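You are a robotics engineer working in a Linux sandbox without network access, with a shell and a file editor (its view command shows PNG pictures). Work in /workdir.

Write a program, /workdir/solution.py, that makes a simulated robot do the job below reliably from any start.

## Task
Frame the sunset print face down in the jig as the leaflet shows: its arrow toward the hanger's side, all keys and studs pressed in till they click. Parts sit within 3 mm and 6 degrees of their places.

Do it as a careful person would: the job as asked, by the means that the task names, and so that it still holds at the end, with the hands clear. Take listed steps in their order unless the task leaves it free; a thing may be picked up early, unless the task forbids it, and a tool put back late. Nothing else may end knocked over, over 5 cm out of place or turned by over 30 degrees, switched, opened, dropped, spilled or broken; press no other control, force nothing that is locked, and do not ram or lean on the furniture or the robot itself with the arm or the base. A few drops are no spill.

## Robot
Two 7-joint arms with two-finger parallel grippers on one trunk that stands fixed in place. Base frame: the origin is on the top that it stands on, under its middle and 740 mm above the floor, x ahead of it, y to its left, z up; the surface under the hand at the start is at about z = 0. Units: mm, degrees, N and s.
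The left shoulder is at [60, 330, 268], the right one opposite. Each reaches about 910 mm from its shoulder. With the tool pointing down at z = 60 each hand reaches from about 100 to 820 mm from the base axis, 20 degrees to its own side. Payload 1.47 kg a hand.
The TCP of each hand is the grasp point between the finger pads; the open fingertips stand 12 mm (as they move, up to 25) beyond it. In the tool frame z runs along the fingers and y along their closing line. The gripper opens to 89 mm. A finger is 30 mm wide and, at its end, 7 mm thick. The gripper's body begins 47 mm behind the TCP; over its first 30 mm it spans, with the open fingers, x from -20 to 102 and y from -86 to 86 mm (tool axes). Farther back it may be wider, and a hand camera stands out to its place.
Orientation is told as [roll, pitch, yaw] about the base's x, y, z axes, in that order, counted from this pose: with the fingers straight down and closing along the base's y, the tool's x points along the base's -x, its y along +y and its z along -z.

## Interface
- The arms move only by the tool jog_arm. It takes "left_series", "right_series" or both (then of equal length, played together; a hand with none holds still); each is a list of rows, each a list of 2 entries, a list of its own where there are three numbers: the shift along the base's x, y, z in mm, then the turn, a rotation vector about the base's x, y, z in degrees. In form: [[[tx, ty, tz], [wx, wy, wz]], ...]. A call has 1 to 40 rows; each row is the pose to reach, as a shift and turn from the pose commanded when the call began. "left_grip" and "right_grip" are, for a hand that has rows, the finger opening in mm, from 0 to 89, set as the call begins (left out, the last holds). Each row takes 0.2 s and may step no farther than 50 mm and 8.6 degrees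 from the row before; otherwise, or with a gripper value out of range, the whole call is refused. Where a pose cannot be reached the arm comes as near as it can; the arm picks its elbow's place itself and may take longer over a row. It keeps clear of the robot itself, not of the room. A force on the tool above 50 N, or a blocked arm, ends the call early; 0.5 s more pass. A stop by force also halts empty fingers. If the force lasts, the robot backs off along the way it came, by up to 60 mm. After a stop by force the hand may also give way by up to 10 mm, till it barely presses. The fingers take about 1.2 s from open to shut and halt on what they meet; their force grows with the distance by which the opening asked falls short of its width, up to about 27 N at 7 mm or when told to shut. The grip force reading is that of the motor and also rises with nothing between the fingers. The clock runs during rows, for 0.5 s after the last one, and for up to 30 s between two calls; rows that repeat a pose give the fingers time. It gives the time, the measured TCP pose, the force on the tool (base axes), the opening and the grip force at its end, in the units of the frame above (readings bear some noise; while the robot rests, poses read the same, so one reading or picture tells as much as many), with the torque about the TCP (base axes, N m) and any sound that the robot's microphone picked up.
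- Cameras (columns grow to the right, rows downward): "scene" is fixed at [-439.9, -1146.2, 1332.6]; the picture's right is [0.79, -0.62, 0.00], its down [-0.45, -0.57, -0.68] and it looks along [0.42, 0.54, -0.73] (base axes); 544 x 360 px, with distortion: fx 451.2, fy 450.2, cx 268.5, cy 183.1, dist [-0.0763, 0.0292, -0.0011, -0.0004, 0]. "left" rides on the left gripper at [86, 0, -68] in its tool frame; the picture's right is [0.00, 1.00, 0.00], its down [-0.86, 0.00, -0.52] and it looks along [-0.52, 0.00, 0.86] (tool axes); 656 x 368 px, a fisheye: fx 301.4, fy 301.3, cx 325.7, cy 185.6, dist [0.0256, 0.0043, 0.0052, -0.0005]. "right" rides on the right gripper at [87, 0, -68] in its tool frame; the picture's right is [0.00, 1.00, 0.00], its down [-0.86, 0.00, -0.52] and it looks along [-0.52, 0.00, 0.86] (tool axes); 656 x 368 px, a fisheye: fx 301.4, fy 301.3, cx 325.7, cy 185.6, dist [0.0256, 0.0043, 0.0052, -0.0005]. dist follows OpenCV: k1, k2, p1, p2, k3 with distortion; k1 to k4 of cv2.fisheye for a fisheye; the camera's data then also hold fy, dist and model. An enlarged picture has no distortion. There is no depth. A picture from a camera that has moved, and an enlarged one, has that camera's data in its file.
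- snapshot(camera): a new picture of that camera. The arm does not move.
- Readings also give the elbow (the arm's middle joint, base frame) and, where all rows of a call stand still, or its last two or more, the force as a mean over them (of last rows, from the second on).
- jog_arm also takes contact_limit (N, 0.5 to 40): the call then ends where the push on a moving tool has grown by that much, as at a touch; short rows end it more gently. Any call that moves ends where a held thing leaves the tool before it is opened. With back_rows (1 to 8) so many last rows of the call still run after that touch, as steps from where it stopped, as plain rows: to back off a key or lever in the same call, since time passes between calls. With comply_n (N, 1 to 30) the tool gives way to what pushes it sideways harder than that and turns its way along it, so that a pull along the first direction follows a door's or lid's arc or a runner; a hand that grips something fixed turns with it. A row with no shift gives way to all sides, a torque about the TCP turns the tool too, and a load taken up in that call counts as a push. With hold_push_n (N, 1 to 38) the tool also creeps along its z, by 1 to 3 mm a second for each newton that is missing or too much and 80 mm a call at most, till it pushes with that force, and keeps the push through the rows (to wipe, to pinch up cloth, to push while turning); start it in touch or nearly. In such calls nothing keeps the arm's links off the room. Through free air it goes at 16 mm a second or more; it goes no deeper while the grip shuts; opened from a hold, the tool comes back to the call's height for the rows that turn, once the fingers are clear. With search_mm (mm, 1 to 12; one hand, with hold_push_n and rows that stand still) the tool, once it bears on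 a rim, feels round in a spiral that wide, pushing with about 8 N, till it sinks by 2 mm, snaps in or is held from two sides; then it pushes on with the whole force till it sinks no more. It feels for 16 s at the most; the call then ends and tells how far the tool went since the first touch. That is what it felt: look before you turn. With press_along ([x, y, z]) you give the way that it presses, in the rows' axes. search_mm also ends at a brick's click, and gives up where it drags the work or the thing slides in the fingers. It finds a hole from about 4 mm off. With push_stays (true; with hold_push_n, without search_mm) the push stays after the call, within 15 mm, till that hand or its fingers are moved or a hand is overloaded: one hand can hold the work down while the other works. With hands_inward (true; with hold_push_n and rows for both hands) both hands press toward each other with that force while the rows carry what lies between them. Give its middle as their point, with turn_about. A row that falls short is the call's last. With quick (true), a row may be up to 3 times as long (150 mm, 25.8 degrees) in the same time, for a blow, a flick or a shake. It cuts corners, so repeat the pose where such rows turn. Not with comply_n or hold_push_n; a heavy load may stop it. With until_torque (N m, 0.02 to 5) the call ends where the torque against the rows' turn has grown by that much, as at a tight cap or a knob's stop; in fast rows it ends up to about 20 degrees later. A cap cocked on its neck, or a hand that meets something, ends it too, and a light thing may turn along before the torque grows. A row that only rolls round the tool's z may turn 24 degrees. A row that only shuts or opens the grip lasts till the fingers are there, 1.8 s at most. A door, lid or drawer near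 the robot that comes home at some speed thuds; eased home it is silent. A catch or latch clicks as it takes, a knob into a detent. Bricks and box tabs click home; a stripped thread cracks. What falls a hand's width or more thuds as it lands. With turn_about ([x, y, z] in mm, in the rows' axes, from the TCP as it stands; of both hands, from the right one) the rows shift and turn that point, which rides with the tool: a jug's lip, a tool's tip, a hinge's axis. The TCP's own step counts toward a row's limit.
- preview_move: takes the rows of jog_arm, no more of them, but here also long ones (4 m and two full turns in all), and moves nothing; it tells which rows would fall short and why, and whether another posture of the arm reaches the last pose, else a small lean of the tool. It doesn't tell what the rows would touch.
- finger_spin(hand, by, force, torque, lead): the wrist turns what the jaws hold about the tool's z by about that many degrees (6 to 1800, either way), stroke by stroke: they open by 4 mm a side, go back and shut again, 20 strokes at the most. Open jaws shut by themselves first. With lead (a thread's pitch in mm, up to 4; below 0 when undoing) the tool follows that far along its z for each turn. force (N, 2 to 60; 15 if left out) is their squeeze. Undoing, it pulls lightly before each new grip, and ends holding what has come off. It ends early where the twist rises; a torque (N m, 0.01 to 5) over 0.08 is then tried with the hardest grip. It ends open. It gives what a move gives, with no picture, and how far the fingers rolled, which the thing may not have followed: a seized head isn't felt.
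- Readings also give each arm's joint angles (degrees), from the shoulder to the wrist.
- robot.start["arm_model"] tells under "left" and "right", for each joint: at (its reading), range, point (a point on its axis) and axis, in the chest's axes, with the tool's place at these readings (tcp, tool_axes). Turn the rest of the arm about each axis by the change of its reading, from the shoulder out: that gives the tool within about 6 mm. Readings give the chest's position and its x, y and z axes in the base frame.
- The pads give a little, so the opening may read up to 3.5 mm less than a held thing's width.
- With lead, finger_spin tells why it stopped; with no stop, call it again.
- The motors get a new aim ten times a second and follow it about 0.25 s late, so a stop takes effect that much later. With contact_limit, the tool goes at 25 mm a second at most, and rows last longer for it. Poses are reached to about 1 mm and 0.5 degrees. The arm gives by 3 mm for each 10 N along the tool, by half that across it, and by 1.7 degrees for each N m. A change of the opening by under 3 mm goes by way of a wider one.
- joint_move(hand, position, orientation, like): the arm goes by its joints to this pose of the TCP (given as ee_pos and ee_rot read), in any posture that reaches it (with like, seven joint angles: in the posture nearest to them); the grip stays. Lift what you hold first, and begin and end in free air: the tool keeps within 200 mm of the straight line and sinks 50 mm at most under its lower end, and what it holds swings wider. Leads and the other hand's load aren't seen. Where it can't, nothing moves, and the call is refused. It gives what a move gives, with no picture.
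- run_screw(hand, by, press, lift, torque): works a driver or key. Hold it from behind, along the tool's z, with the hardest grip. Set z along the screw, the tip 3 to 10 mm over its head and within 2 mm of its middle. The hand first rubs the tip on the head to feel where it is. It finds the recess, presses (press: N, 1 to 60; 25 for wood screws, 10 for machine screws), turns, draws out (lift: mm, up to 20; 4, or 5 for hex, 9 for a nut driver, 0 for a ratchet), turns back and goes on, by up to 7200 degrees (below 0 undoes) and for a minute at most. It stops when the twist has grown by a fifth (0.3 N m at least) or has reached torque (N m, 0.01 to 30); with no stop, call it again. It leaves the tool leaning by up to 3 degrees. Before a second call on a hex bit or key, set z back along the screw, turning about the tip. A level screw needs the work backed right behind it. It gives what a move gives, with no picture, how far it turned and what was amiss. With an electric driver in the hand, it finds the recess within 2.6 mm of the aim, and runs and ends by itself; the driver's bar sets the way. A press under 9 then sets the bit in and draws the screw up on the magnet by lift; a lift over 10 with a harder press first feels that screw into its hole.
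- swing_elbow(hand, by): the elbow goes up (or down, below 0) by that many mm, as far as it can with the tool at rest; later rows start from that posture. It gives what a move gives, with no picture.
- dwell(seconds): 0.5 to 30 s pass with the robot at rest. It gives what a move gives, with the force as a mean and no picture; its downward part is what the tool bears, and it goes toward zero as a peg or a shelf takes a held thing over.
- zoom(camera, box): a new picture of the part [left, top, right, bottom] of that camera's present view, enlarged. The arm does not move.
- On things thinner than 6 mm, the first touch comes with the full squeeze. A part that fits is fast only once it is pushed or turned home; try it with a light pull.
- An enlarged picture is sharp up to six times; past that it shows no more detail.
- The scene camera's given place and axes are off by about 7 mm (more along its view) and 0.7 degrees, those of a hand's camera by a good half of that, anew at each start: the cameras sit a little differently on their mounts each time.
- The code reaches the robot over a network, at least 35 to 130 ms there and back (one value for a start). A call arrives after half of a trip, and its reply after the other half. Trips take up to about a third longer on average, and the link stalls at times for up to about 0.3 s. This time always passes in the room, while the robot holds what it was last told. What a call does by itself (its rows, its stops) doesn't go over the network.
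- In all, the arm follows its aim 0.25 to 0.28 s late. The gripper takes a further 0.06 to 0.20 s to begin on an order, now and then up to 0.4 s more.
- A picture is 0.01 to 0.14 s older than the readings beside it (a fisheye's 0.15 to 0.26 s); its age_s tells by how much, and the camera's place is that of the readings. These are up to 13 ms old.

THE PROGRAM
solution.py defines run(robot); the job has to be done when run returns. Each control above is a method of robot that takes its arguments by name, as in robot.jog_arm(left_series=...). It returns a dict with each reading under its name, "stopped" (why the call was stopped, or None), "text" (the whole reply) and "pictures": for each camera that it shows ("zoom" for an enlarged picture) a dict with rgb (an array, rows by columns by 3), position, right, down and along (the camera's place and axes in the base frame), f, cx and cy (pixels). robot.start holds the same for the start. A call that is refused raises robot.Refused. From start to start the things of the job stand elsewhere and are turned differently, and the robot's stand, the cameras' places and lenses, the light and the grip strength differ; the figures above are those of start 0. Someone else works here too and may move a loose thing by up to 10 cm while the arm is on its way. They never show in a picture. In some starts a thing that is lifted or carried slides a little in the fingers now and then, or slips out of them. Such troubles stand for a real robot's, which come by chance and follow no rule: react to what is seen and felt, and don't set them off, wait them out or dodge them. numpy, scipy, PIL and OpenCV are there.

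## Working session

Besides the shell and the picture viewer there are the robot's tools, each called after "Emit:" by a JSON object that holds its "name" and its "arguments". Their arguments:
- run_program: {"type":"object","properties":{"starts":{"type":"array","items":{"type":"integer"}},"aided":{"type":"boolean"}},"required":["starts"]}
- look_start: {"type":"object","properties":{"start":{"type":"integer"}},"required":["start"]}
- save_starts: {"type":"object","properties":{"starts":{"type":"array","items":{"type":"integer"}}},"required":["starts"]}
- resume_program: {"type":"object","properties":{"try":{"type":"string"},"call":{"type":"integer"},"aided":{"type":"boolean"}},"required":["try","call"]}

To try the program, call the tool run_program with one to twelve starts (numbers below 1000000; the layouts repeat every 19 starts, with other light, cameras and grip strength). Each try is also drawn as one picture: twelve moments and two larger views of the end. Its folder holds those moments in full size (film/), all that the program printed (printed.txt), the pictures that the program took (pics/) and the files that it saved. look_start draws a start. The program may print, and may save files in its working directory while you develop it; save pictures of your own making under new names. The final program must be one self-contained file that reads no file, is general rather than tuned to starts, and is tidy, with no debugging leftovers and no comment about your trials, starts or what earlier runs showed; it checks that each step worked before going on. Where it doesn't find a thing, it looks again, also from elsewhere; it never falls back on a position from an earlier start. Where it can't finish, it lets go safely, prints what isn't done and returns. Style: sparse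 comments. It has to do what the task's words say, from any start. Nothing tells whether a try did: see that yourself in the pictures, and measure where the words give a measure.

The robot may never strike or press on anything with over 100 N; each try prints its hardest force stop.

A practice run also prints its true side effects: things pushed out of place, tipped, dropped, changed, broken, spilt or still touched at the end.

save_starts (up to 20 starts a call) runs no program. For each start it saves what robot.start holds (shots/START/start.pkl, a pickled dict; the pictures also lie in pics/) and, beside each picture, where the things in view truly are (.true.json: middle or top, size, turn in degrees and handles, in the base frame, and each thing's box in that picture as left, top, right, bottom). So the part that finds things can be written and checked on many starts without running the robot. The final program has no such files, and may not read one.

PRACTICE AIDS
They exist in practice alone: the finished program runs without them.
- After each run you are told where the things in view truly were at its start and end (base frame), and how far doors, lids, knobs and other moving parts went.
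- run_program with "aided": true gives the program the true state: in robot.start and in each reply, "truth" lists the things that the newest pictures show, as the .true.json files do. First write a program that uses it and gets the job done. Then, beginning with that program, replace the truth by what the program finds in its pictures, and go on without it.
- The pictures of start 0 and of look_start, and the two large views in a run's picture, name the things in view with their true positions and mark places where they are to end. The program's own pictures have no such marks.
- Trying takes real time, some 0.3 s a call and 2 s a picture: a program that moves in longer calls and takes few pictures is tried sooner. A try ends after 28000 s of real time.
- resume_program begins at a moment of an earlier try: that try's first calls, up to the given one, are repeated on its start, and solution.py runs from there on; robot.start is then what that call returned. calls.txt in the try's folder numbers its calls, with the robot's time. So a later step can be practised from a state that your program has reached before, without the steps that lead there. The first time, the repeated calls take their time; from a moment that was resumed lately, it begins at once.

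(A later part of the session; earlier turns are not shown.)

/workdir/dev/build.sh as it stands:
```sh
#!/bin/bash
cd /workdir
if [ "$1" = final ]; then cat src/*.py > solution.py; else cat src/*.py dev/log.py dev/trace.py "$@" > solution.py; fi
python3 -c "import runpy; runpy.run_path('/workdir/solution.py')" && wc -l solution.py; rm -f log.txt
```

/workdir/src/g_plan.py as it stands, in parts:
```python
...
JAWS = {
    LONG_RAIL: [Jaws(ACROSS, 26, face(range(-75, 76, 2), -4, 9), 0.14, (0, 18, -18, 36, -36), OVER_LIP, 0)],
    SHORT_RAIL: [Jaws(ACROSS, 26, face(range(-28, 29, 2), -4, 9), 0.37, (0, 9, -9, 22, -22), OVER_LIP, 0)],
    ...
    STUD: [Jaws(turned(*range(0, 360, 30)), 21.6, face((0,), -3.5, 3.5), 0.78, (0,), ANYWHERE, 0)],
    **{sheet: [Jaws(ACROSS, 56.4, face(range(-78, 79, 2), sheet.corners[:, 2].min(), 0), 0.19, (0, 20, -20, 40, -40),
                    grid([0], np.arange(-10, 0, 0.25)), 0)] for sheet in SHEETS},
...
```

```bash
cd /workdir && cat src/f_bench.py dev/log.py dev/trace.py dev/off.py
```

```text
# ---------------------------------------------------------------- what lies where

class Relief:
    """The heights of things over the table, in cells of 1 mm."""
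    CORNER, SIZE = np.array([-300, -850]), np.array([1200, 1700])

    def __init__(self, things):
        self.sharp = np.zeros(self.SIZE, np.float32)
        for shape, T in things:
            for solid in shape.solids:
                rim = self.cells(apply(T, solid.corners))
                low = rim.min(0)
                inside = np.zeros(np.ptp(rim, axis=0) + 1, np.uint8)
                cells = np.argwhere(cv2.fillConvexPoly(inside, cv2.convexHull((rim - low)[:, ::-1].copy()), 1)) + low
                planes = solid.planes @ inv(T)
                planes = planes[planes[:, 2] > 0.2]
                top = (-((cells + self.CORNER) @ planes[:, :2].T + planes[:, 3]) / planes[:, 2]).min(1)
                self.sharp[tuple(cells.T)] = np.maximum(self.sharp[tuple(cells.T)], top)
        self.wide = cv2.dilate(self.sharp, cv2.getStructuringElement(cv2.MORPH_ELLIPSE, (5, 5)))

    def cells(self, points):
        return np.int32(np.clip(points[..., :2] - self.CORNER + 0.5, 0, self.SIZE - 1))

    def height(self, points):
        return self.sharp[tuple(np.moveaxis(self.cells(points), -1, 0))]

    def lift(self, points):
        """How far a cloud of points has to rise to be clear of everything."""
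        return (self.wide[tuple(np.moveaxis(self.cells(points), -1, 0))] - points[..., 2]).max(-1)

    def rest(self, shape, T):
        """How a rail or sheet comes to lie at the place and heading of T."""
        sole = SOLES[shape]
        flat = pose(apply(T, sole[0] * (0, 0, 1)) * (1, 1, 0), heading(T[:3, 0]))
        plane = np.column_stack([sole[:, :2], np.ones(len(sole))])
        a, b, z = linprog((0, 0, 1), -plane, -self.height(apply(flat, sole)), bounds=[(-1, 1), (-1, 1), (0, None)]).x
        return flat @ pose((0, 0, z - sole[0, 2] * norm((a, b, 1))), 0, *np.degrees(np.arctan((-a, b))))


SOLES = {shape: patch(None, shape.corners[:, 2].min(), cv2.convexHull(np.float32(shape.corners[:, :2]))[:, 0])[1]
         for shape in RAILS + SHEETS}


class Thing:
    def __init__(self, shape, T, sure=True):
        self.shape, self.T, self.sure = shape, T, sure
        self.failures = 0

    @property
    def place(self):
        return self.T[:3, 3]


def showing(views, shape, T, others, least=0.3):
    """The three views that show the most of a thing."""
    if shape in SOLES:
        points = apply(T, prism(SOLES[shape][::9, :2], shape.corners[:, 2].max()))
    else:
        points = T[:3, 3] + prism(circle(0, 0, 13, 8), 7)
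    shares = [view.shows(points, others).mean() for view in views]
    return [views[k] for k in np.argsort(shares)[::-1][:3] if shares[k] > least]


def locate(shape, guess, views, relief, others):
    """Score and pose of a rail or sheet that lies about where guessed."""
    views = showing(views, shape, relief.rest(shape, guess), others)
    if not views:
        return 0.0, guess
    offsets = [(0, y, 0) for y in (0, 3, -3, 6, -6, 9, -9)] + [(8, 0, 0), (-8, 0, 0)]
    T, _ = seek(shape, [relief.rest(shape, guess @ pose(d)) for d in offsets], views, 0.7, reach=5, others=others)
    free, free_share = fit(shape, T, views, FREE, 4, others)
    T, share = fit(shape, relief.rest(shape, T), views, others=others)
    if free_share > share + (-0.02 if tilt(T) > 1 else 0.15 if share < 0.55 else 1):
        T, share = free, free_share
    return share * min(1.0, coloured(shape, T, views, others) / 0.7), T


def recheck(thing, views, others):
    """Score and pose of a thing that should still lie as it did."""
    slack = (*LYING[:5], 0.05) if thing.shape is STUD and abs(thing.T[2, 2]) > 0.99 else LYING
    if thing.shape in SOLES:
        T, share = fit(thing.shape, thing.T, views, slack, others=others)
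        return share * min(1.0, coloured(thing.shape, T, views, others) / 0.6), T
    score, _, T = fit_brass(thing.shape, thing.T, [Glint(view, thing.place) for view in views], slack, others, 2.5)
    return score, T


class Bench:
    """What is known of the mat, the jig, the parts fitted in it and the loose ones."""

    def __init__(self, views):
        self.mat, self.fitted, self.loose = find_mat(views), [], []
        self.jig = self.mat @ pose(yaw=-90)
        self.find_jig(views)

    def tall(self):
        return [(STAND, pose()), (LEAFLET, self.mat)]

    def parts(self, without=None):
        return ([(shape, self.jig @ slot) for shape, slot in self.fitted]
                + [(thing.shape, thing.T) for thing in self.loose if thing is not without])

    def things(self, without=None):
        return [*self.tall(), (MAT, self.mat), (JIG, self.jig), *self.parts(without)]

    def opaque(self, without=None):
        return [(shape, T) for shape, T in self.things(without) if shape is not PANE]

    def open_slots(self, shape):
        return [slot for slot in SLOTS[shape] if not any(slot is taken for _, taken in self.fitted)]

    def lying(self, shape):
        return [thing for thing in self.loose if thing.shape is shape]

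    def find_jig(self, views):
        T = find_jig(views, self.tall())
        self.jig = T if T[:3, 0] @ self.jig[:3, 0] > 0 else T @ pose(yaw=180)

    def find_flat(self, shape, views):
        """Rails or sheets of a kind that the views show, the likeliest first."""
        def guesses():
            if shape in SHEETS:
                yield from (self.mat @ rest for rest in RESTS)
            z = 25 if shape in RAILS else 14
            chart = Chart(views, z, self.tall())
            yield from outline_spots(shape, chart, z, 10) if shape is PANE else colour_spots(shape, chart, z, 10)

        def known(T):
            alike = RAILS if shape in RAILS else SHEETS
            return any(other in alike and other.gap(apply(inv(place), [T[:3, 3]]) * (1, 1, 0))[0] < 1
                       and abs(T[:3, 0] @ place[:3, 0]) > 0.995 and abs(apply(inv(place), T[:3, 3])[1]) < 8
                       for other, place in self.things())

        for guess in guesses():
            if not known(guess):
                score, T = locate(shape, guess, views, Relief(self.things()), self.opaque())
                if score > 0.45 and not known(T):
                    yield Thing(shape, T, tilt(T) < 1)

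    def find_brass(self, views):
        """Keys and studs that the views show."""
        relief = Relief(self.things())
        spots = [(view, uv) for view in views for uv in brass_spots(view)]
        for view, uv in sorted(spots, key=lambda spot: norm(spot[0].on_level(spot[1], 15) - spot[0].camera[:3, 3])):
            golden = [(shape, T) for shape, T in self.things() if shape in (KEY, STUD, LEAFLET)]
            golden += [(HANGER, T) for shape, T in self.things() if shape is BACKING]
            point, eye = view.on_level(uv, 0), view.camera[:3, 3]
            if norm(point) < 850 and not any(shape.hides(apply(inv(T), [point]), apply(inv(T), eye), 3) for shape, T in golden):
                score, shape, T = identify_brass(view, uv, views, relief.height, self.opaque())
                if score > 0.35:
                    yield Thing(shape, T, tilt(T) < 1)

    def review(self, views, held=None):
        """Forgets the loose parts that the views show to be gone, and looks for all that are missing."""
        for thing in list(self.loose):
            seen = showing(views, thing.shape, thing.T, self.opaque(thing), 0.7)
            if seen:
                score, T = recheck(thing, seen, self.opaque(thing))
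                if score < 0.4 or norm(between(thing.T, T)[:3]) > 2:
                    self.loose.remove(thing)
        missing = {shape: len(self.open_slots(shape)) - len(self.lying(shape)) - (shape is held) for shape in SLOTS}
        count = len(self.loose)
        for shape in SHEETS[::-1] + RAILS:
            for thing in itertools.islice(self.find_flat(shape, views), max(0, missing[shape])):
                self.loose.append(thing)
        if max(missing[KEY], missing[STUD]) > 0:
            for thing in self.find_brass(views):
                self.loose.append(thing)
        return self.loose[count:]

    def free_spots(self, without):
        """The roomiest places on the mat."""
        relief = Relief(self.things(without))
        room = cv2.distanceTransform(np.uint8(abs(relief.sharp - MAT_TOP) < 1.5), cv2.DIST_L2, 5)
        room = np.minimum(room, cv2.distanceTransform(np.uint8(relief.sharp < 60), cv2.DIST_L2, 5) / 3)
        spots = []
        for _ in range(3):
            i, j = np.unravel_index(room.argmax(), room.shape)
            spots.append((*(relief.CORNER + (i, j)), 0))
            cv2.circle(room, (int(j), int(i)), 60, 0, -1)
        return spots


import pickle as _pk, time as _time
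_LOG=open('log.txt','w'); _V=[]
np.set_printoptions(precision=2,suppress=True,linewidth=200)
def log(*a): print(*a,file=_LOG,flush=True)
class _Robot:
    def __init__(s,r): s.r=r; s.start=r.start; s.Refused=r.Refused; s.n=0; s.truth=r.start.get('truth'); s.t=0
    def __getattr__(s,name):
        def f(**k):
            r=getattr(s.r,name)(**k); s.n+=1
            if r.get('truth'): s.truth=r['truth']
            if name=='jog_arm':
                d='left' if 'left_series' in k else 'right'; s.t=r['t']
                o={a:b for a,b in k.items() if 'series' not in a}
                tail=' | '.join(l for l in r['text'].split('\n') if l and not l.startswith(('left_','right_','chest','t:','head','left joints','right joints')))
                log(f"   #{s.n} t{r['t']:.0f} {d[0]} n{len(k[d+'_series'])} d{np.round(k[d+'_series'][-1][0],1)} {o or ''} -> {r[d+'_ee_pos']} {r[d+'_ee_rot']} F{r[d+'_force']} M{r[d+'_moment']} o{r[d+'_opening']} g{r[d+'_grasp_force']} {tail[:400].replace('the force on the tool changed by as much as was asked; the commanded pose now lies on the row'+chr(39)+'s line, as far along as the tool got','touch')}".replace(', ',','))
            elif name=='preview_move': log(f"   #{s.n} preview {r['text'][:200]}")
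            else: log(f"   #{s.n} {name} v{len(_V)} {r.get('right_ee_pos','')}")
            return r
        return f
_vi=View.__init__
def _vinit(s,picture,hand):
    _vi(s,picture,hand); p=dict(picture); p['rgb']=cv2.imencode('.png',p['rgb'],[cv2.IMWRITE_PNG_COMPRESSION,1])[1]; s.n=len(_V); _V.append(1)
    with open('views.pk','ab') as f: _pk.dump(dict(pic=p,side=hand.side,tool=hand.tool,opening=hand.opening,mount=hand.mount,grey=hand.grey),f)
View.__init__=_vinit
def P(T): return np.r_[T[:3,3],Rotation.from_matrix(T[:3,:3]).as_euler('xyz',degrees=True)[::-1]]

def _d(x):
    if isinstance(x,Thing): return f"<{x.shape.name} {P(x.T).round(1)} s{int(x.sure)} f{x.failures}>"
    if isinstance(x,Shape): return x.name
    if isinstance(x,Plan): return f"Plan(c{x.cost:.1f} {x.hand.side} w{x.width} m{x.margin} tip{apply(x.grip,(0,0,finger_reach(x.width))).round(1)} {_d(x.goal)} put{P(x.goal.T@x.grip@DOWN).round()})"
    if isinstance(x,Goal): return f"Goal({P(x.T).round(1)} {'mat' if x.slot is None else 'slot'})"
    if isinstance(x,View): return f"v{x.n}"
    if isinstance(x,np.ndarray): return str(P(x).round(2)) if x.shape==(4,4) else str(x.round(1)) if x.size<7 else '.'
    if isinstance(x,(list,tuple)): return '['+' '.join(map(_d,x))+']' if len(x)<18 and not any(isinstance(y,tuple) for y in x) else '.'
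    if isinstance(x,(float,np.floating)): return f"{x:.2f}"
    return str(x) if isinstance(x,(int,bool,str)) else ''
def _trace(owner,name,before=True,after=False,nargs=9):
    f=owner[name] if isinstance(owner,dict) else getattr(owner,name)
    def g(*a,**k):
        if before: log(' '.join((name.upper()+' '+' '.join(map(_d,a[:nargs]))).split()))
        try: r=f(*a,**k)
        except Exception as e:
            if not getattr(e,'logged',0): log('!!',name,type(e).__name__,e); e.logged=1
            raise
        if after: log(' '.join((f" ={name} "+('' if before else ' '.join(map(_d,a[:nargs])))+' -> '+_d(r)).split()))
        return r
    if isinstance(owner,dict): owner[name]=g
    else: setattr(owner,name,g)
for _n in 'survey look_round inspect pick put_down insert secure recover lower_load'.split(): _trace(Job,_n,nargs=2)
_trace(Job,'step',False); _trace(Job,'calibrate',False)
_trace(Job,'choose_plan',False,True,0); _trace(Job,'in_fingers',False,True,2); _trace(Bench,'review',False,True,2)
_trace(globals(),'recheck',False,True,2); _trace(globals(),'calibrate',False,True,0)
_fit=fit
def fit(shape,guess,*a,**k):
    r=_fit(shape,guess,*a,**k)
    if shape in(JIG,FRAME) and 'others' in k: log('=fit',shape.name,_d(a[0]),between(guess,r[0]).round(2),_d(r[1]))
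    return r
_run=run
def run(robot):
    r=_Robot(robot); t=_time.process_time(); _run(r); log('END',r.t,'cpu',round(_time.process_time()-t))
import sys,glob,pickle,types,os
os.chdir('/workdir')
for _f in sorted(glob.glob('src/*.py')): exec(compile(open(_f).read(),_f,'exec'))
np.set_printoptions(precision=2,suppress=True,linewidth=170)
def load(s):
    d=pickle.load(open(sorted(glob.glob(f'runs/00[67]_start{s}/views.pkl'))[-1],'rb'))
    H={k:types.SimpleNamespace(mount=d['mount'][k],side=k) for k in('left','right')}
    V=[]
    for v in d['V']:
        p=dict(v['pic']); p['rgb']=cv2.imdecode(p['rgb'],1); h=H[v['side']]; h.tool=v['tool']; h.opening=v['opening']
        w=View(p,h); w.tag=v['tag']; w.raw=p['rgb']; V.append(w)
    return H,V,d['truth']
def calib(H,V,tr,verbose=False):
    t=[t for t in tr if t['name']=='framing jig'][0]; out={}
    for k,h in H.items():
        m0=h.mount; h.mount,J,q=calibrate(h,pose((*t['centre'][:2],21),t['yaw']),[v for v in V if v.hand is h and v.tag in('jig','survey') and v.shows(apply(pose((*t['centre'][:2],22),t['yaw']),prism(rectangle(-110,110,-60,60),7))).sum()>=2])
        out[k]=J
        if verbose: print(k[0],between(np.eye(4),inv(m0)@h.mount),between(pose((*t['centre'][:2],21),t['yaw']),J),round(q,2))
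    return out
def draw(v,things,im=None,others=(),col=(0,255,0)):
    im=np.uint8(v.rgb).copy() if im is None else im
    for shape,T in things:
        p,_=shape.outline(apply(inv(T),v.camera[:3,3])); p=apply(T,p)
        if len(p):
            for u in v.pixels(p[v.shows(p,others)]): cv2.circle(im,tuple(int(c) for c in np.round(u*16)),16,col,-1,cv2.LINE_AA,4)
    return im
def mont(ims,cols,sc=1,out='/tmp/a.png'):
    ims=[cv2.resize(i,None,fx=sc,fy=sc,interpolation=cv2.INTER_AREA) for i in ims]
    h=max(i.shape[0] for i in ims); w=max(i.shape[1] for i in ims)
    W=np.zeros((h*((len(ims)+cols-1)//cols),w*cols,3),np.uint8)
    for k,i in enumerate(ims): W[h*(k//cols):h*(k//cols)+i.shape[0],w*(k%cols):w*(k%cols)+i.shape[1]]=i if i.ndim==3 else i[...,None]
    cv2.imwrite(out,W[...,::-1])
def ortho(v,T,x0,x1,y0,y1,z,res):
    X,Y=np.meshgrid(np.arange(x0,x1,1/res),np.arange(y1,y0,-1/res))
    return np.uint8(sample(v.rgb,v.pixels(apply(T,np.dstack([X,Y,X*0+z])))))
def yawof(T): return heading(T[:3,0])
STARTS=[0,2,3,4,5,6,8,9,11,12,17]
def full(s):
    H,V,tr=load(s); f=f'/tmp/cal{s}.pk'
    if not os.path.exists(f): J=calib(H,V,tr); pickle.dump((J,{k:h.mount for k,h in H.items()}),open(f,'wb'))
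    J,m=pickle.load(open(f,'rb'))
    for k in H: H[k].mount=m[k]
    sv=[v for v in V if v.tag=='survey']
    for h in H.values(): learn_grey(h,[v for v in sv if v.hand is h])
    return H,V,tr,J,sv
def views(run):
    d=sorted(glob.glob(f'runs/{run}*'))[-1] if not os.path.isdir(f'runs/{run}') else f'runs/{run}'
    V=[]; f=open(d+'/views.pk','rb')
    while True:
        try: v=pickle.load(f)
        except EOFError: break
        V.append(v)
    class L:
        def __len__(s): return len(V)
        def __getitem__(s,i):
            v=V[i]; p=dict(v['pic']); p['rgb']=cv2.imdecode(p['rgb'],1)
            w=View(p,types.SimpleNamespace(mount=v['mount'],side=v['side'],tool=v['tool'],opening=v['opening'],grey=v['grey'])); w.raw=p['rgb']; w.pic=p; return w
    return L()
def P(T): return np.r_[T[:3,3],Rotation.from_matrix(T[:3,:3]).as_euler('xyz',degrees=True)[::-1]]
```

```bash
cd /workdir && dev/build.sh
```

```text
1714 solution.py
```

```bash
cd /workdir && sed -i 's/(0, 18, -18, 36, -36), OVER_LIP/(0, 18, -18, 36, -36, 52, -52), OVER_LIP/; s/0.19, (0, 20, -20, 40, -40),/0.19, (0, 20, -20, 40, -40, 55, -55),/' src/g_plan.py && dev/build.sh && cat src/c_vision.py src/d_find.py
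```

```text
1714 solution.py
# ---------------------------------------------------------------- fitting shapes to pictures

# Tests on log(R/G) and log(G/B), both counted from the mat's.
COLOURS = {
    "mat": lambda r, y: (abs(r) < 0.04) & (abs(y) < 0.05),
    "white": lambda r, y: (abs(r - 0.08) < 0.045) & (abs(y - 0.02) < 0.05),
    "cream": lambda r, y: (abs(r - 0.11) < 0.045) & (abs(y - 0.13) < 0.055),
    "walnut": lambda r, y: (r > 0.16) & (r < 0.55) & (r - y > 0.03),
    "board": lambda r, y: (abs(r - 0.32) < 0.07) & (abs(r - y - 0.07) < 0.05),
    "brass": lambda r, y: (y - r > 0.19) & (y > 0.3) & (r > 0.04) & (r < 0.6),
    "red": lambda r, y: (r > 0.5) & (r - y > 0.36),
}


class View:
    """An enlarged picture of a hand's camera."""

    def __init__(self, picture, hand):
        self.rgb = cv2.GaussianBlur(np.float32(picture["rgb"]), (0, 0), 0.8)
        self.f, self.centre = picture["f"], np.array([picture["cx"], picture["cy"]])
        self.hand, self.tool, self.blockers = hand, hand.tool, fingers(hand.tool, hand.opening)
        self.tint = -np.diff(np.log(cv2.GaussianBlur(self.rgb, (0, 0), 1.0) + 4), axis=2)

    @property
    def camera(self):
        return self.tool @ self.hand.mount

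    def pixels(self, points, camera=None):
        q = apply(inv(self.camera if camera is None else camera), points)
        return q[..., :2] / np.maximum(q[..., 2:], 1.0) * self.f + self.centre

    def on_level(self, pixels, z):
        flat = (np.asarray(pixels, float) - self.centre) / self.f
        C = self.camera
        rays = flat @ C[:3, :2].T + C[:3, 2]
        return C[:3, 3] + rays * (z - C[2, 3]) / np.minimum(rays[..., 2:], -1e-3)

    def mask(self, colour):
        red, yellow = np.moveaxis(self.tint - self.hand.grey, 2, 0)
        return np.float32(COLOURS[colour](red, yellow))

    def scale(self, point):
        """Pixels per mm at a point."""
        return self.f / max(apply(inv(self.camera), point)[2], 1.0)

    def shows(self, points, others=(), border=4):
        uv = self.pixels(points)
        seen = ((uv > border) & (uv < np.array(self.rgb.shape[1::-1]) - border - 1)).all(1)
        for shape, T in [*others, *self.blockers]:
            back = inv(T)
            seen &= ~shape.hides(apply(back, points), apply(back, self.camera[:3, 3]), 0.3 if shape is FINGER else -0.3)
        return seen


def camera_pose(picture):
    T = np.eye(4)
    T[:3] = np.column_stack([picture[k] for k in ("right", "down", "along", "position")])
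    return T


def sample(image, uv):
    uv = np.float32(uv)
    return cv2.remap(image, uv[..., 0], uv[..., 1], cv2.INTER_LINEAR, borderMode=cv2.BORDER_REPLICATE)


def find_edges(view, shape, T, reach, others=()):
    """Looks across each seen edge of the shape, up to reach mm, for the picture's edge."""
    points, ways = shape.outline(apply(inv(T), view.camera[:3, 3]))
    seen = view.shows(apply(T, points), others)
    points, ways = points[seen], ways[seen]
    if not len(points):
        return points, np.zeros((0, 2)), np.zeros(0), np.zeros(0)
    uv = view.pixels(apply(T, points))
    way = unit(view.pixels(apply(T, points + 0.1 * ways)) - uv)
    normal = way[:, ::-1] * (1, -1)
    scale = view.scale(T[:3, 3])
    span = max(2.5, reach * scale)
    steps = np.arange(-int(span) - 2, int(span) + 3, 0.5)
    line = uv[:, None] + normal[:, None] * steps[:, None]
    profile = np.mean([sample(view.rgb, line + way[:, None] * s * max(1.0, 0.3 * scale)) for s in range(-2, 3)], axis=0)
    profile = np.sqrt(profile + 8)
    profile = 2.5 * profile - 1.5 * profile.mean(2, keepdims=True)
    slope = norm(np.gradient(profile, axis=1), axis=2) * 2
    peak = (slope[:, 1:-1] >= slope[:, :-2]) & (slope[:, 1:-1] > slope[:, 2:])
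    score = peak * slope[:, 1:-1] * np.exp(-(steps[1:-1] / span) ** 2)
    rows, best = np.arange(len(uv)), score.argmax(1) + 1
    a, b, c = (slope[rows, best + k] for k in (-1, 0, 1))
    offset = steps[best] + 0.25 * np.clip((a - c) / np.minimum(a - 2 * b + c, -1e-6), -1, 1)
    weight = np.clip((b - 0.03) / 0.15, 0, 1) * (score.max(1) > 0)
    return points, normal, (uv * normal).sum(1) + offset, weight


def solve(misses, weights, tolerance, prior, x):
    """Robust Gauss-Newton on misses(x), counted in tolerances, beside the plain residuals prior(x)."""
    def slopes(f, value):
        return np.column_stack([(f(x + 1e-3 * e) - value) * 1e3 for e in np.eye(len(x))])

    r, p = misses(x), prior(x)
    J, P = slopes(misses, r), slopes(prior, p)
    step = np.zeros(len(x))
    for _ in range(5):
        w = 0.3 * weights / tolerance ** 2 / (1 + ((r + J @ step) / tolerance) ** 2) ** 2
        step = -np.linalg.solve(J.T @ (J * w[:, None]) + P.T @ P, J.T @ (w * r) + P.T @ p)
    return x + step


LYING = (20, 20, 0.05, 0.05, 0.05, 20)
FREE = (10, 10, 10, 20, 20, 20)


def fit(shape, guess, views, slack=LYING, reach=3.0, others=(), axes=np.eye(3)):
    """Fits a shape's edges to the views. slack: how far it may shift and turn from the guess, about axes.

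    Gives the pose and the share of its seen edges that the pictures bear out."""
    x = np.zeros(6)
    share = 0.0
    scales = [v.scale(guess[:3, 3]) for v in views]

    def moved(x):
        return nudged(guess, np.r_[axes @ x[:3], axes @ x[3:]])

    def misses(x):
        T = moved(x)
        return np.concatenate([(v.pixels(apply(T, p)) * n).sum(1) - d for v, (p, n, d, _) in zip(views, found)])

    for span in np.geomspace(reach, 0.4, 6 if reach > 1 else 3):
        found = [find_edges(v, shape, moved(x), span, others) for v in views]
        weights = np.concatenate([e[3] for e in found])
        if len(weights) < 10:
            return guess, 0.0
        scale = np.concatenate([np.full(len(e[3]), s) for e, s in zip(found, scales)])
        x = solve(misses, weights, np.maximum(1.2, 0.7 * span * scale), lambda x: x / slack, x)
        share = np.mean(weights * (np.abs(misses(x)) < np.maximum(1.0, 0.3 * scale)))
    return moved(x), share


def seek(shape, guesses, views, enough, **options):
    """The best fit from several guesses."""
    best = guesses[0], 0.0
    for guess in guesses:
        best = max(best, fit(shape, guess, views, **options), key=lambda found: found[1])
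        if best[1] >= enough:
            break
    return best


def calibrate(hand, jig, views):
    """Finds how the camera sits on the hand, and the jig's pose, from several views of the jig."""
    seen = []
    for view in views:
        offsets = sorted(itertools.product((0, -8, 8), (0, -8, 8), (0, -8, 8, -16, 16)), key=lambda d: norm(d[:2]))
        guesses = [shifted(jig, view.camera[:3, :3] @ d) for d in offsets]
        seen.append(seek(JIG, guesses, [view], 0.85, slack=(10, 10, 10, 0.7, 0.7, 5), reach=7)[0])

    def misses(x):
        mount, T = hand.mount @ nudged(np.eye(4), x[:6]), nudged(jig, x[6:])
        return np.concatenate([(v.pixels(apply(T, p), v.tool @ mount) * n).sum(1) - d
                               for v, (p, n, d, _) in zip(views, found)])

    x, slack = np.zeros(12), np.array([4, 4, 8, 0.5, 0.5, 0.5, 20, 20, 0.03, 0.02, 0.02, 10])
    found = [find_edges(v, JIG, T, 0.8) for v, T in zip(views, seen)]
    for tolerance in (60, 20, 8, 3, 1.5):
        x = solve(misses, np.concatenate([e[3] for e in found]), tolerance, lambda x: x / slack, x)
    return hand.mount @ nudged(np.eye(4), x[:6]), nudged(jig, x[6:]), np.mean(np.abs(misses(x)) < 1.2)


# ---------------------------------------------------------------- finding things

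def patch(colour, z, *outlines):
    """Points on a shape that have a colour."""
    points = []
    for outline in map(np.float32, outlines):
        low, high = outline.min(0), outline.max(0)
        step = max(2.0, np.sqrt(np.prod(high - low) / 1500))
        points += [(x, y, z) for x in np.arange(low[0], high[0], step) for y in np.arange(low[1], high[1], step)
                   if cv2.pointPolygonTest(outline, (float(x), float(y)), True) > 1]
    return colour, np.array(points, float)


def mirrored(*outlines):
    return [np.array(o) * (x, y) for o in outlines for x in (1, -1) for y in (1, -1)]


PATCHES = {
    JIG: [patch("red", 7, *mirrored(rectangle(105.5, 117.5, 27.5, 67.5), rectangle(77.5, 105.5, 55.5, 67.5)))],
    LONG_RAIL: [patch("walnut", 9, [(-105, -13), (105, -13), (79, 13), (-79, 13)])],
    SHORT_RAIL: [patch("walnut", 9, [(-55, -13), (55, -13), (29, 13), (-29, 13)])],
    MOUNT: [patch("cream", 0, *mirrored(rectangle(0, 78, 17, 28), rectangle(67, 78, 0, 17)))],
    PRINT: [patch("white", 0, rectangle(-78, -46, -28, 28), rectangle(60, 78, -28, 28),
                  rectangle(-20, 60, 12, 28), rectangle(-20, 60, -28, -12)), patch("red", 0, ARROW)],
    BACKING: [patch("board", 0, rectangle(-78, 78, -28, 9), rectangle(-78, -25, 9, 28), rectangle(25, 78, 9, 28)),
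              patch("brass", 2, rectangle(-22, 22, 12, 21))],
    PANE: [],
}
CHART = np.dstack(np.meshgrid(np.arange(-40, 700, 2.0), np.arange(-580, 700, 2.0), indexing="ij"))


def learn_grey(hand, views):
    """Takes the bluest large surface ahead of the robot, the mat, as this camera's grey."""
    points = prism(CHART[110:270:3, 120:460:3].reshape(-1, 2), MAT_TOP)
    tints = np.vstack([sample(v.tint, v.pixels(points)[None])[0][v.shows(points)] for v in views])
    warmth = tints.sum(1)
    hand.grey = np.median(tints[warmth < np.percentile(warmth, 8) + 0.05], axis=0)


class Chart:
    """Views as seen from above on one level."""

    def __init__(self, views, z, others):
        points = np.dstack([CHART, np.full(CHART.shape[:2], z)])
        coarse = points[::3, ::3]
        self.views, self.pixels = views, [view.pixels(points) for view in views]
        seen = [np.float32(view.shows(coarse.reshape(-1, 3), others)).reshape(coarse.shape[:2]) for view in views]
        self.seen = np.array([cv2.resize(s, CHART.shape[1::-1]) > 0.99 for s in seen])

    def of(self, image_of):
        images = [sample(image_of(view), uv) for view, uv in zip(self.views, self.pixels)]
        return np.float32((self.seen * images).sum(0) / np.maximum(self.seen.sum(0), 1))


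def stamp(points, yaw, half):
    image = np.zeros((2 * half + 1,) * 2, np.float32)
    cells = np.round(apply(pose(yaw=yaw), points)[:, :2] / 2).astype(int) + half
    image[cells[:, 0], cells[:, 1]] = 1
    return image


def best_spots(score_at, yaws, count, z):
    scores = [score_at(yaw) for yaw in yaws]
    top, which = np.max(scores, axis=0), np.argmax(scores, axis=0)
    spots = []
    for _ in range(count):
        i, j = np.unravel_index(top.argmax(), top.shape)
        if top[i, j] > 0.15:
            spots.append(pose((*CHART[i, j], z), yaws[which[i, j]]))
        cv2.circle(top, (int(j), int(i)), 10, -1, -1)
    return spots


def colour_spots(shape, chart, z, count):
    """Poses at which the colours look most like the shape."""
    maps = [chart.of(lambda view, c=colour: view.mask(c)) for colour, _ in PATCHES[shape]]

    def score_at(yaw):
        score = 0
        for colours, (_, points) in zip(maps, PATCHES[shape]):
            inside = cv2.morphologyEx(stamp(points, yaw, int(shape.radius / 2) + 8), cv2.MORPH_CLOSE, np.ones((2, 2)))
            ring = cv2.dilate(inside, np.ones((13, 13))) - cv2.dilate(inside, np.ones((7, 7)))
            kernel = (inside / inside.sum() - 0.6 * ring / ring.sum()) / len(maps)
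            score = score + cv2.filter2D(colours, -1, kernel, borderType=cv2.BORDER_CONSTANT)
        return score

    return best_spots(score_at, range(0, 360, 4), count, z)


def outline_spots(shape, chart, z, count):
    """Poses at which faint lines run along all four sides of a clear sheet."""
    def lines(view):
        level = np.log(view.rgb.mean(2) + 8)
        return cv2.dilate(np.clip((norm(np.gradient(level), axis=0) - 0.008) / 0.015, 0, 1), np.ones((3, 3)))

    marked = chart.of(lines)
    marked -= cv2.blur(marked, (9, 9))

    def score_at(yaw):
        sides = [stamp(along([edge], 1.0)[0], yaw, int(shape.radius / 2) + 2) for edge in shape.edges[:4]]
        scores = [cv2.filter2D(marked, -1, side / side.sum(), borderType=cv2.BORDER_CONSTANT) for side in sides]
        return np.mean(scores, axis=0) + np.minimum(scores[0], scores[2])

    return best_spots(score_at, range(0, 180, 2), count, z)


def find_mat(views):
    grey = Chart(views, MAT_TOP, [(STAND, pose())]).of(lambda view: view.mask("mat")) > 0.5
    grey = cv2.morphologyEx(cv2.morphologyEx(np.uint8(grey), cv2.MORPH_CLOSE, np.ones((3, 3))), cv2.MORPH_OPEN, np.ones((5, 5)))
    blobs = sorted(cv2.findContours(grey, cv2.RETR_EXTERNAL, cv2.CHAIN_APPROX_NONE)[0], key=cv2.contourArea)
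    if not blobs:
        raise Trouble("the mat was not seen")
    corners = cv2.boxPoints(cv2.minAreaRect(np.float32(CHART[blobs[-1][:, 0, 1], blobs[-1][:, 0, 0]])))
    T = pose((*corners.mean(0), 0), (heading(corners[1] - corners[0]) + 45) % 90 - 45)
    spare = (175, 350) - apply(inv(T), prism(corners, 0)).max(0)[:2]
    T, share = seek(MAT, [T] + [T @ pose((*spare * corner, 0)) for corner in CORNERS], views, 0.6, reach=12)
    if share < 0.2:
        raise Trouble("the mat was not seen")
    return T


def find_jig(views, others):
    for guess in colour_spots(JIG, Chart(views, JIG_TOP + 7, others), JIG_TOP, 3):
        T, share = fit(JIG, guess, views, reach=6, others=others)
        if share > 0.2 and coloured(JIG, T, views) > 0.5:
            return T
    raise Trouble("the jig was not seen")


def coloured(shape, T, views, others=()):
    """The share of the shape's seen surface that has its colour."""
    shares = [1.0]
    for colour, points in PATCHES[shape]:
        points = apply(T, points[::3])
        hits = np.concatenate([sample(v.mask(colour), v.pixels(points)[None])[0][v.shows(points, others)] for v in views])
        shares.append(hits.mean() if len(hits) > 5 else 0.0)
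    return min(shares)


def silhouette(view, things, corner, size, zoom=1.0):
    image = np.zeros(size, np.uint8)
    for shape, T in things:
        for solid in shape.solids:
            uv = np.clip((view.pixels(apply(T, solid.corners)) - corner) * zoom, -3000, 3000)
            cv2.fillConvexPoly(image, cv2.convexHull(np.int32(uv * 16)), 1, shift=4)
    return image > 0


class Glint:
    """The brass that one view shows round a point."""

    def __init__(self, view, point):
        self.view = view
        self.zoom = 2.5 / view.scale(point)
        self.corner = view.pixels(point) - 60 / self.zoom
        uv = np.dstack(np.meshgrid(np.arange(120), np.arange(120))) / self.zoom + self.corner
        self.open = ~self.drawn(view.blockers) & ((uv > 0) & (uv < np.array(view.rgb.shape[1::-1]) - 1)).all(2)
        brass = cv2.morphologyEx(np.uint8(sample(view.mask("brass"), uv) > 0.5), cv2.MORPH_OPEN, np.ones((2, 2)))
        blobs = cv2.findContours(brass, cv2.RETR_EXTERNAL, cv2.CHAIN_APPROX_SIMPLE)[0]
        blobs = [b for b in blobs if cv2.pointPolygonTest(b, (60, 60), True) > -20]
        self.brass = (cv2.drawContours(brass * 0, blobs, -1, 1, -1) > 0) & self.open

    def drawn(self, things):
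        return silhouette(self.view, things, self.corner, (120, 120), self.zoom)

    def overlap(self, shape, T):
        drawn = self.drawn([(shape, T)]) & self.open
        return (drawn & self.brass).sum() / max((drawn | self.brass).sum(), 1)

    def offset(self, shape, T):
        """Pixels from the shape's silhouette to the brass."""
        drawn = self.drawn([(shape, T)]) & self.open
        if not drawn.any() or not self.brass.any():
            return np.zeros(2)
        return (np.argwhere(self.brass).mean(0) - np.argwhere(drawn).mean(0))[::-1] / self.zoom

    def centred(self, shape, T):
        uv = self.view.pixels(T[:3, 3]) + self.offset(shape, T)
        return shifted(T, self.view.on_level(uv, T[2, 3]) - T[:3, 3])


def brass_spots(view):
    """Pixels in the middle of brass blobs of about a key's or stud's size."""
    brass = cv2.morphologyEx(np.uint8(view.mask("brass")), cv2.MORPH_OPEN, np.ones((3, 3)))
    spots = []
    for blob in cv2.findContours(brass, cv2.RETR_EXTERNAL, cv2.CHAIN_APPROX_NONE)[0]:
        inside = np.float32(np.argwhere(cv2.drawContours(brass * 0, [blob], -1, 1, -1))[:, ::-1])
        area = len(inside) / view.scale(view.on_level(inside.mean(0), 15)) ** 2
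        if blob.min() < 2 or (blob.max((0, 1)) > np.array(brass.shape[::-1]) - 3).any():
            continue
        if 120 < area < 680:
            spots.append(inside.mean(0))
        elif 680 <= area < 1300:
            side = (inside - inside.mean(0)) @ np.linalg.eigh(np.cov(inside.T))[1][:, 1] > 0
            spots += [inside[side].mean(0), inside[~side].mean(0)]
    return spots


RESTING = ([(KEY, pose(yaw=a, pitch=p, roll=r)) for a in range(0, 180, 15) for p, r in ((0, 0), (0, 90), (90, 0))]
           + [(STUD, pose()), (STUD, pose(pitch=180))] + [(STUD, pose(yaw=a, pitch=90)) for a in range(0, 360, 20)])
LEANING = ([(KEY, pose(yaw=a, pitch=p, roll=r)) for a in range(0, 180, 20) for p in (-40, -20, 0, 20, 40)
            for r in range(-80, 100, 20)]
           + [(STUD, pose(yaw=a, pitch=p)) for a in range(0, 360, 24) for p in (25, 50, 70, 115, 145)])


def resting_on(shape, T, z):
    return raised(T, z - apply(T, shape.corners)[:, 2].min())


def fit_brass(shape, guess, glints, slack, others=(), reach=1.5):
    """Fits a key or stud; the score counts both its edges and its silhouette."""
    T, share = fit(shape, guess, [g.view for g in glints], slack, reach, others)
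    overlap = np.mean([g.overlap(shape, T) for g in glints])
    return 0.5 * share + 0.5 * np.clip((overlap - 0.65) / 0.28, -1, 1), shape, T


def identify_brass(view, uv, views, ground, others=()):
    """Score, shape and pose of the key or stud at a pixel. ground gives the height of what lies under a point."""
    floor = ground(view.on_level(uv, 15))
    floor = ground(view.on_level(uv, floor + 9))
    point = view.on_level(uv, floor + 9)
    floors = {round(float(ground(point + (x, y, 0)))) for x in (-14, 0, 14) for y in (-14, 0, 14)}
    views = [view] + [v for v in views if v is not view and v.shows(point + block(-9, 9, -9, 9, 0, 5), others).all()]
    glints = [Glint(v, point) for v in views[:3]]

    def best(guesses, count, slack):
        guesses = [(shape, glints[0].centred(shape, T)) for shape, T in guesses]
        guesses.sort(key=lambda g: -sum(glint.overlap(*g) for glint in glints))
        return max((fit_brass(*g, glints, slack, others) for g in guesses[:count]), key=lambda f: f[0])

    found = best([(s, resting_on(s, shifted(T, point), z)) for s, T in RESTING for z in floors], 5, LYING)
    if found[0] < (0.85 if len(floors) > 1 else 0.6):
        leaning = best([(s, resting_on(s, shifted(T, point), min(floors))) for s, T in LEANING], 8, (5, 5, 2, 15, 15, 15))
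        if leaning[0] > found[0] + 0.08:
            return leaning
    return found
```

Emit:
{"name": "run_program", "arguments": {"starts": [16,3,10,15]}}

```text
start 16: the program ran to its end; ended at 1081 s after 703 calls; force stops 0; side effects: none; picture: runs/015_start16/film.png
truly, at the start (base frame, mm): framing jig middle [412.0, 115.0, 19.0], turned -90.0 degrees; long mitred rail middle [272.0, 115.0, 18.0], turned -90.0 degrees; short mitred rail middle [442.0, -74.0, 18.0], turned 0.0 degrees; long mitred rail middle [207.0, 115.0, 18.0], turned -90.0 degrees; short mitred rail middle [361.0, -202.0, 18.0], turned 56.0 degrees; narrow pane middle [303.0, 365.0, 18.0], turned -90.0 degrees; window mount middle [479.0, 365.0, 18.0], turned -90.0 degrees; sunset print middle [215.0, 365.0, 19.0], turned -90.0 degrees; frame backing middle [391.0, 365.0, 20.0], turned -90.0 degrees; butterfly key middle [178.0, -44.0, 16.0], turned -118.0 degrees; butterfly key middle [277.0, -141.0, 16.0], turned -81.0 degrees; butterfly key middle [159.0, 19.0, 7.0], turned -72.0 degrees; butterfly key middle [278.0, -63.0, 16.0], turned 108.0 degrees; press stud middle [277.0, -23.0, 19.0], turned 5.0 degrees; press stud middle [504.0, -210.0, 19.0], turned -75.0 degrees; press stud middle [228.0, -291.0, 10.0], turned 113.0 degrees
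truly, at the end (base frame, mm): framing jig middle [412.0, 115.0, 19.0], turned -90.0 degrees; long mitred rail middle [373.0, 115.0, 30.0], turned -90.0 degrees; short mitred rail middle [412.0, 26.0, 30.0], turned 0.0 degrees; long mitred rail middle [452.0, 116.0, 30.0], turned 90.0 degrees; short mitred rail middle [412.0, 205.0, 30.0], turned -180.0 degrees; narrow pane middle [412.0, 115.0, 27.0], turned 90.0 degrees; window mount middle [412.0, 115.0, 30.0], turned 90.0 degrees; sunset print middle [412.0, 116.0, 33.0], turned -90.0 degrees; frame backing middle [412.0, 115.0, 37.0], turned -90.0 degrees; butterfly key middle [373.0, 204.0, 35.0], turned 179.0 degrees; butterfly key middle [451.0, 205.0, 35.0], turned 90.0 degrees; butterfly key middle [451.0, 26.0, 35.0], turned -179.0 degrees; butterfly key middle [374.0, 26.0, 35.0], turned 90.0 degrees; press stud middle [447.0, 161.0, 39.0], turned 94.0 degrees; press stud middle [447.0, 71.0, 39.0], turned -74.0 degrees; press stud middle [377.0, 70.0, 39.0], turned 116.0 degrees
Looking again: a finger met something.
The print is framed.

start 3: the program ran to its end; ended at 4454 s after 2688 calls; force stops 0; side effects: none; picture: runs/015_start3/film.png
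truly, at the start (base frame, mm): framing jig middle [412.0, 115.0, 19.0], turned -90.0 degrees; long mitred rail middle [272.0, 115.0, 18.0], turned -90.0 degrees; short mitred rail middle [442.0, -75.0, 18.0], turned 0.0 degrees; long mitred rail middle [207.0, 115.0, 18.0], turned -90.0 degrees; short mitred rail middle [436.0, -154.0, 18.0], turned 161.0 degrees; narrow pane middle [303.0, 365.0, 18.0], turned -90.0 degrees; window mount middle [479.0, 365.0, 18.0], turned -90.0 degrees; sunset print middle [215.0, 365.0, 19.0], turned -90.0 degrees; frame backing middle [391.0, 365.0, 20.0], turned -90.0 degrees; butterfly key middle [117.0, 13.0, 7.0], turned -63.0 degrees; butterfly key middle [125.0, -86.0, 7.0], turned -168.0 degrees; butterfly key middle [248.0, -274.0, 7.0], turned 5.0 degrees; butterfly key middle [101.0, -142.0, 7.0], turned 69.0 degrees; press stud middle [296.0, -278.0, 10.0], turned 41.0 degrees; press stud middle [158.0, 167.0, 10.0], turned -60.0 degrees; press stud middle [174.0, -232.0, 19.0], turned 51.0 degrees
truly, at the end (base frame, mm): framing jig middle [412.0, 115.0, 19.0], turned -90.0 degrees; long mitred rail middle [372.0, 116.0, 30.0], turned -90.0 degrees; short mitred rail middle [412.0, 25.0, 30.0], turned 0.0 degrees; long mitred rail middle [452.0, 115.0, 30.0], turned 90.0 degrees; short mitred rail middle [412.0, 205.0, 30.0], turned 180.0 degrees; narrow pane middle [412.0, 115.0, 27.0], turned 90.0 degrees; window mount middle [413.0, 115.0, 30.0], turned 90.0 degrees; sunset print middle [413.0, 116.0, 33.0], turned -90.0 degrees; frame backing middle [412.0, 115.0, 37.0], turned -90.0 degrees; butterfly key middle [373.0, 27.0, 35.0], turned -90.0 degrees; butterfly key middle [451.0, 26.0, 35.0], turned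 -180.0 degrees; butterfly key middle [451.0, 204.0, 35.0], turned 90.0 degrees; butterfly key middle [373.0, 204.0, 35.0], turned -180.0 degrees; press stud middle [377.0, 161.0, 39.0], turned 131.0 degrees; press stud middle [377.0, 71.0, 39.0], turned -60.0 degrees; press stud middle [174.0, -232.0, 19.0], turned 51.0 degrees
Looking again: the short rail is not as it was.
Looking again: the short rail does not go in.
Looking again: a finger met something.
Not done: stud. Stopped at the first of these, as it would not go into its place.

start 10: the program ran to its end; ended at 1369 s after 888 calls; force stops 0; side effects: none; picture: runs/015_start10/film.png
truly, at the start (base frame, mm): framing jig middle [412.0, 65.0, 19.0], turned -90.0 degrees; long mitred rail middle [269.0, 66.0, 18.0], turned -98.0 degrees; short mitred rail middle [442.0, -124.0, 18.0], turned 0.0 degrees; long mitred rail middle [207.0, 65.0, 18.0], turned -90.0 degrees; short mitred rail middle [422.0, -197.0, 18.0], turned -33.0 degrees; narrow pane middle [303.0, 315.0, 18.0], turned -90.0 degrees; window mount middle [479.0, 315.0, 18.0], turned -90.0 degrees; sunset print middle [215.0, 315.0, 19.0], turned -90.0 degrees; frame backing middle [391.0, 315.0, 20.0], turned -90.0 degrees; butterfly key middle [125.0, -59.0, 7.0], turned -164.0 degrees; butterfly key middle [383.0, -301.0, 7.0], turned -34.0 degrees; butterfly key middle [195.0, -101.0, 16.0], turned -78.0 degrees; butterfly key middle [582.0, -179.0, 7.0], turned -103.0 degrees; press stud middle [208.0, -299.0, 10.0], turned 156.0 degrees; press stud middle [164.0, 33.0, 10.0], turned -155.0 degrees; press stud middle [250.0, -333.0, 10.0], turned 66.0 degrees
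truly, at the end (base frame, mm): framing jig middle [412.0, 65.0, 19.0], turned -90.0 degrees; long mitred rail middle [373.0, 66.0, 30.0], turned -90.0 degrees; short mitred rail middle [412.0, -24.0, 30.0], turned 0.0 degrees; long mitred rail middle [452.0, 65.0, 30.0], turned 90.0 degrees; short mitred rail middle [412.0, 155.0, 30.0], turned 180.0 degrees; narrow pane middle [413.0, 66.0, 27.0], turned -90.0 degrees; window mount middle [412.0, 66.0, 30.0], turned -90.0 degrees; sunset print middle [412.0, 65.0, 33.0], turned -90.0 degrees; frame backing middle [412.0, 65.0, 37.0], turned -90.0 degrees; butterfly key middle [451.0, -24.0, 35.0], turned 179.0 degrees; butterfly key middle [373.0, 155.0, 35.0], turned 0.0 degrees; butterfly key middle [373.0, -23.0, 35.0], turned -90.0 degrees; butterfly key middle [451.0, 154.0, 35.0], turned -90.0 degrees; press stud middle [447.0, 110.0, 39.0], turned -120.0 degrees; press stud middle [377.0, 21.0, 39.0], turned -156.0 degrees; press stud middle [447.0, 20.0, 39.0], turned 156.0 degrees
Looking again: the long rail does not go in.
Looking again: the short rail does not go in.
Looking again: a finger met something.
Looking again: a finger met something.
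Looking again: a finger met something.
The print is framed.

start 15: the program ran to its end; ended at 1293 s after 827 calls; force stops 0; side effects: none; picture: runs/015_start15/film.png
truly, at the start (base frame, mm): framing jig middle [412.0, 115.0, 19.0], turned -90.0 degrees; long mitred rail middle [71.0, -156.0, 9.0], turned 38.0 degrees; short mitred rail middle [492.0, -194.0, 18.0], turned 3.0 degrees; long mitred rail middle [207.0, 115.0, 18.0], turned -90.0 degrees; short mitred rail middle [406.0, -87.0, 18.0], turned -127.0 degrees; narrow pane middle [303.0, 365.0, 18.0], turned -90.0 degrees; window mount middle [479.0, 365.0, 18.0], turned -90.0 degrees; sunset print middle [215.0, 365.0, 19.0], turned -90.0 degrees; frame backing middle [391.0, 365.0, 20.0], turned -90.0 degrees; butterfly key middle [309.0, -147.0, 16.0], turned -53.0 degrees; butterfly key middle [128.0, 68.0, 7.0], turned 161.0 degrees; butterfly key middle [417.0, -318.0, 7.0], turned 138.0 degrees; butterfly key middle [325.0, -87.0, 16.0], turned -10.0 degrees; press stud middle [230.0, -234.0, 19.0], turned 128.0 degrees; press stud middle [406.0, -227.0, 19.0], turned 98.0 degrees; press stud middle [282.0, 60.0, 19.0], turned 172.0 degrees
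truly, at the end (base frame, mm): framing jig middle [412.0, 115.0, 19.0], turned -90.0 degrees; long mitred rail middle [452.0, 116.0, 30.0], turned 90.0 degrees; short mitred rail middle [412.0, 205.0, 30.0], turned -180.0 degrees; long mitred rail middle [372.0, 115.0, 30.0], turned -90.0 degrees; short mitred rail middle [412.0, 26.0, 30.0], turned 0.0 degrees; narrow pane middle [412.0, 116.0, 27.0], turned 90.0 degrees; window mount middle [412.0, 115.0, 30.0], turned 90.0 degrees; sunset print middle [412.0, 116.0, 33.0], turned -90.0 degrees; frame backing middle [412.0, 115.0, 37.0], turned -90.0 degrees; butterfly key middle [373.0, 205.0, 35.0], turned 0.0 degrees; butterfly key middle [451.0, 205.0, 35.0], turned -90.0 degrees; butterfly key middle [373.0, 26.0, 35.0], turned -91.0 degrees; butterfly key middle [451.0, 27.0, 35.0], turned 0.0 degrees; press stud middle [377.0, 160.0, 39.0], turned 125.0 degrees; press stud middle [447.0, 71.0, 39.0], turned 98.0 degrees; press stud middle [447.0, 161.0, 39.0], turned 12.0 degrees
Looking again: the long rail is not seated.
Looking again: the short rail does not go in.
Looking again: a finger met something.
Looking again: the right hand was held up on its way.
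The print is framed.
```

```bash
cd /workdir && grep -v '^   #' runs/015_start3/log.txt | cut -c1-230 | awk 'NR>150 && NR<215'; tail -1 runs/015_start*/log.txt
```

```text
=in_fingers v66 -> [[ -0.08 -0.46 18.95 0.49 6.52 -179.92] 0.75]
=fit frame [v66] [ 0.44 -0.06 -0.04 -0.02 -0.   -0.  ] 0.67
SECURE <backing [412.3 114.9 38. -90. -0. 0. ] s1 f0>
PICK <stud [157.5 167. 14. 0.5 -0. -0. ] s1 f0>
=choose_plan -> Plan(c1.6 right w21.6 m8.0 tip[ 0. 0. -2.4] Goal([377. 69.9 42.7 0. -0. 0. ] slot) put[ 377. 70. 65. -120. 0. 0.])
=recheck <stud [157.5 167. 14. 0.5 -0. -0. ] s1 f1> [v67] -> [0.87 [157.69 166.62 14. 0.45 -0. -0. ]]
=recheck <stud [157.7 166.6 14. 0.5 -0. -0. ] s1 f1> [v68] -> [1.00 [157.14 166.65 14. 0.45 0. -0. ]]
=in_fingers v68 -> [[ -0.17 0.08 23.25 60.01 -0.83 178.51] 1.00]
INSERT Goal([377. 69.9 42.7 0. -0. 0. ] slot)
=in_fingers v69 -> [[ -0.65 0.07 23.7 60.01 -0.83 178.48] 0.93]
=fit frame [v69] [ 0.64  0.18 -0.    0.01  0.    0.21] 0.70
SECURE <stud [377.8 70. 42.7 -89.8 0. 0. ] s1 f0>
PICK <stud [ 495.2 -221.4 23. -1.3 -0. -0. ] s1 f0>
=choose_plan -> Plan(c0.1 right w21.6 m8.0 tip[ 0. 0. -2.4] Goal([446.6 70. 42.7 0. -0. 0. ] slot) put[ 447. 70. 65. -150. 0. -0.])
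=recheck <stud [ 495.2 -221.4 23. -1.3 -0. -0. ] s1 f1> [v70] -> [0.86 [ 494.66 -221.32 23. -1.34 0. -0. ]]
=recheck <stud [ 494.7 -221.3 23. -1.3 0. -0. ] s1 f1> [v71] -> [0.97 [ 494.96 -221.69 23.01 -1.34 0. -0. ]]
=in_fingers v71 -> [[ 0.57 -0.06 21.9 30.02 -1.93 178.83] 1.00]
INSERT Goal([446.6 70. 42.7 0. -0. 0. ] slot)
=in_fingers v72 -> [[ 0.21 -0.03 22.28 30.01 -1.17 179.21] 0.98]
=fit frame [v72] [ 0.54  0.09  0.   -0.01  0.02  0.21] 0.60
SECURE <stud [447.3 70.2 42.7 -89.8 0. -0. ] s1 f0>
PICK <stud [ 295.6 -278.2 14. 0.5 0. -0. ] s1 f0>
=choose_plan -> Plan(c0.5 right w21.6 m8.0 tip[ 0. 0. -2.4] Goal([377. 159.9 42.7 0. -0. 0. ] slot) put[ 377. 160. 65. -150. 0. -0.])
=recheck <stud [ 295.6 -278.2 14. 0.5 0. -0. ] s1 f1> [v73] -> [0.90 [ 295.93 -278.29 14. 0.52 0. -0. ]]
=recheck <stud [ 295.9 -278.3 14. 0.5 0. -0. ] s1 f1> [v74] -> [1.00 [ 295.47 -278.2 14. 0.52 0. -0. ]]
=in_fingers v74 -> [[ -0.27 0.05 22.38 30.01 -1.42 179.19] 1.00]
INSERT Goal([377. 159.9 42.7 90. -0. -0. ] slot)
=in_fingers v75 -> [[ -0.76 0.03 22.83 30.01 -1.03 179.43] 0.88]
=fit frame [v75] [-0.18  0.02  0.   -0.01 -0.01  0.04] 0.62
SECURE <stud [376.8 160. 42.7 -90. 0. 0. ] s1 f0>
PICK <stud [ 174. -232. 23. -2.1 0. 0. ] s1 f0>
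=choose_plan ->
PICK <stud [ 174. -232. 23. -2.1 0. 0. ] s1 f1>
=choose_plan ->
PICK <stud [ 174. -232. 23. -2.1 0. 0. ] s1 f2>
=choose_plan ->
PICK <stud [ 174. -232. 23. -2.1 0. 0. ] s1 f3>
=choose_plan ->
PICK <stud [ 174. -232. 23. -2.1 0. 0. ] s1 f4>
=choose_plan ->
PICK <stud [ 174. -232. 23. -2.1 0. 0. ] s1 f5>
=choose_plan ->
PICK <stud [ 174. -232. 23. -2.1 0. 0. ] s1 f6>
=choose_plan ->
PICK <stud [ 174. -232. 23. -2.1 0. 0. ] s1 f7>
=choose_plan ->
PICK <stud [ 174. -232. 23. -2.1 0. 0. ] s1 f8>
=choose_plan ->
PICK <stud [ 174. -232. 23. -2.1 0. 0. ] s1 f9>
=choose_plan ->
PICK <stud [ 174. -232. 23. -2.1 0. 0. ] s1 f10>
=choose_plan ->
PICK <stud [ 174. -232. 23. -2.1 0. 0. ] s1 f11>
=choose_plan ->
PICK <stud [ 174. -232. 23. -2.1 0. 0. ] s1 f12>
=choose_plan ->
PICK <stud [ 174. -232. 23. -2.1 0. 0. ] s1 f13>
=choose_plan ->
PICK <stud [ 174. -232. 23. -2.1 0. 0. ] s1 f14>
=choose_plan ->
PICK <stud [ 174. -232. 23. -2.1 0. 0. ] s1 f15>
=choose_plan ->
PICK <stud [ 174. -232. 23. -2.1 0. 0. ] s1 f16>
=choose_plan ->tail: option used in invalid context -- 1
```

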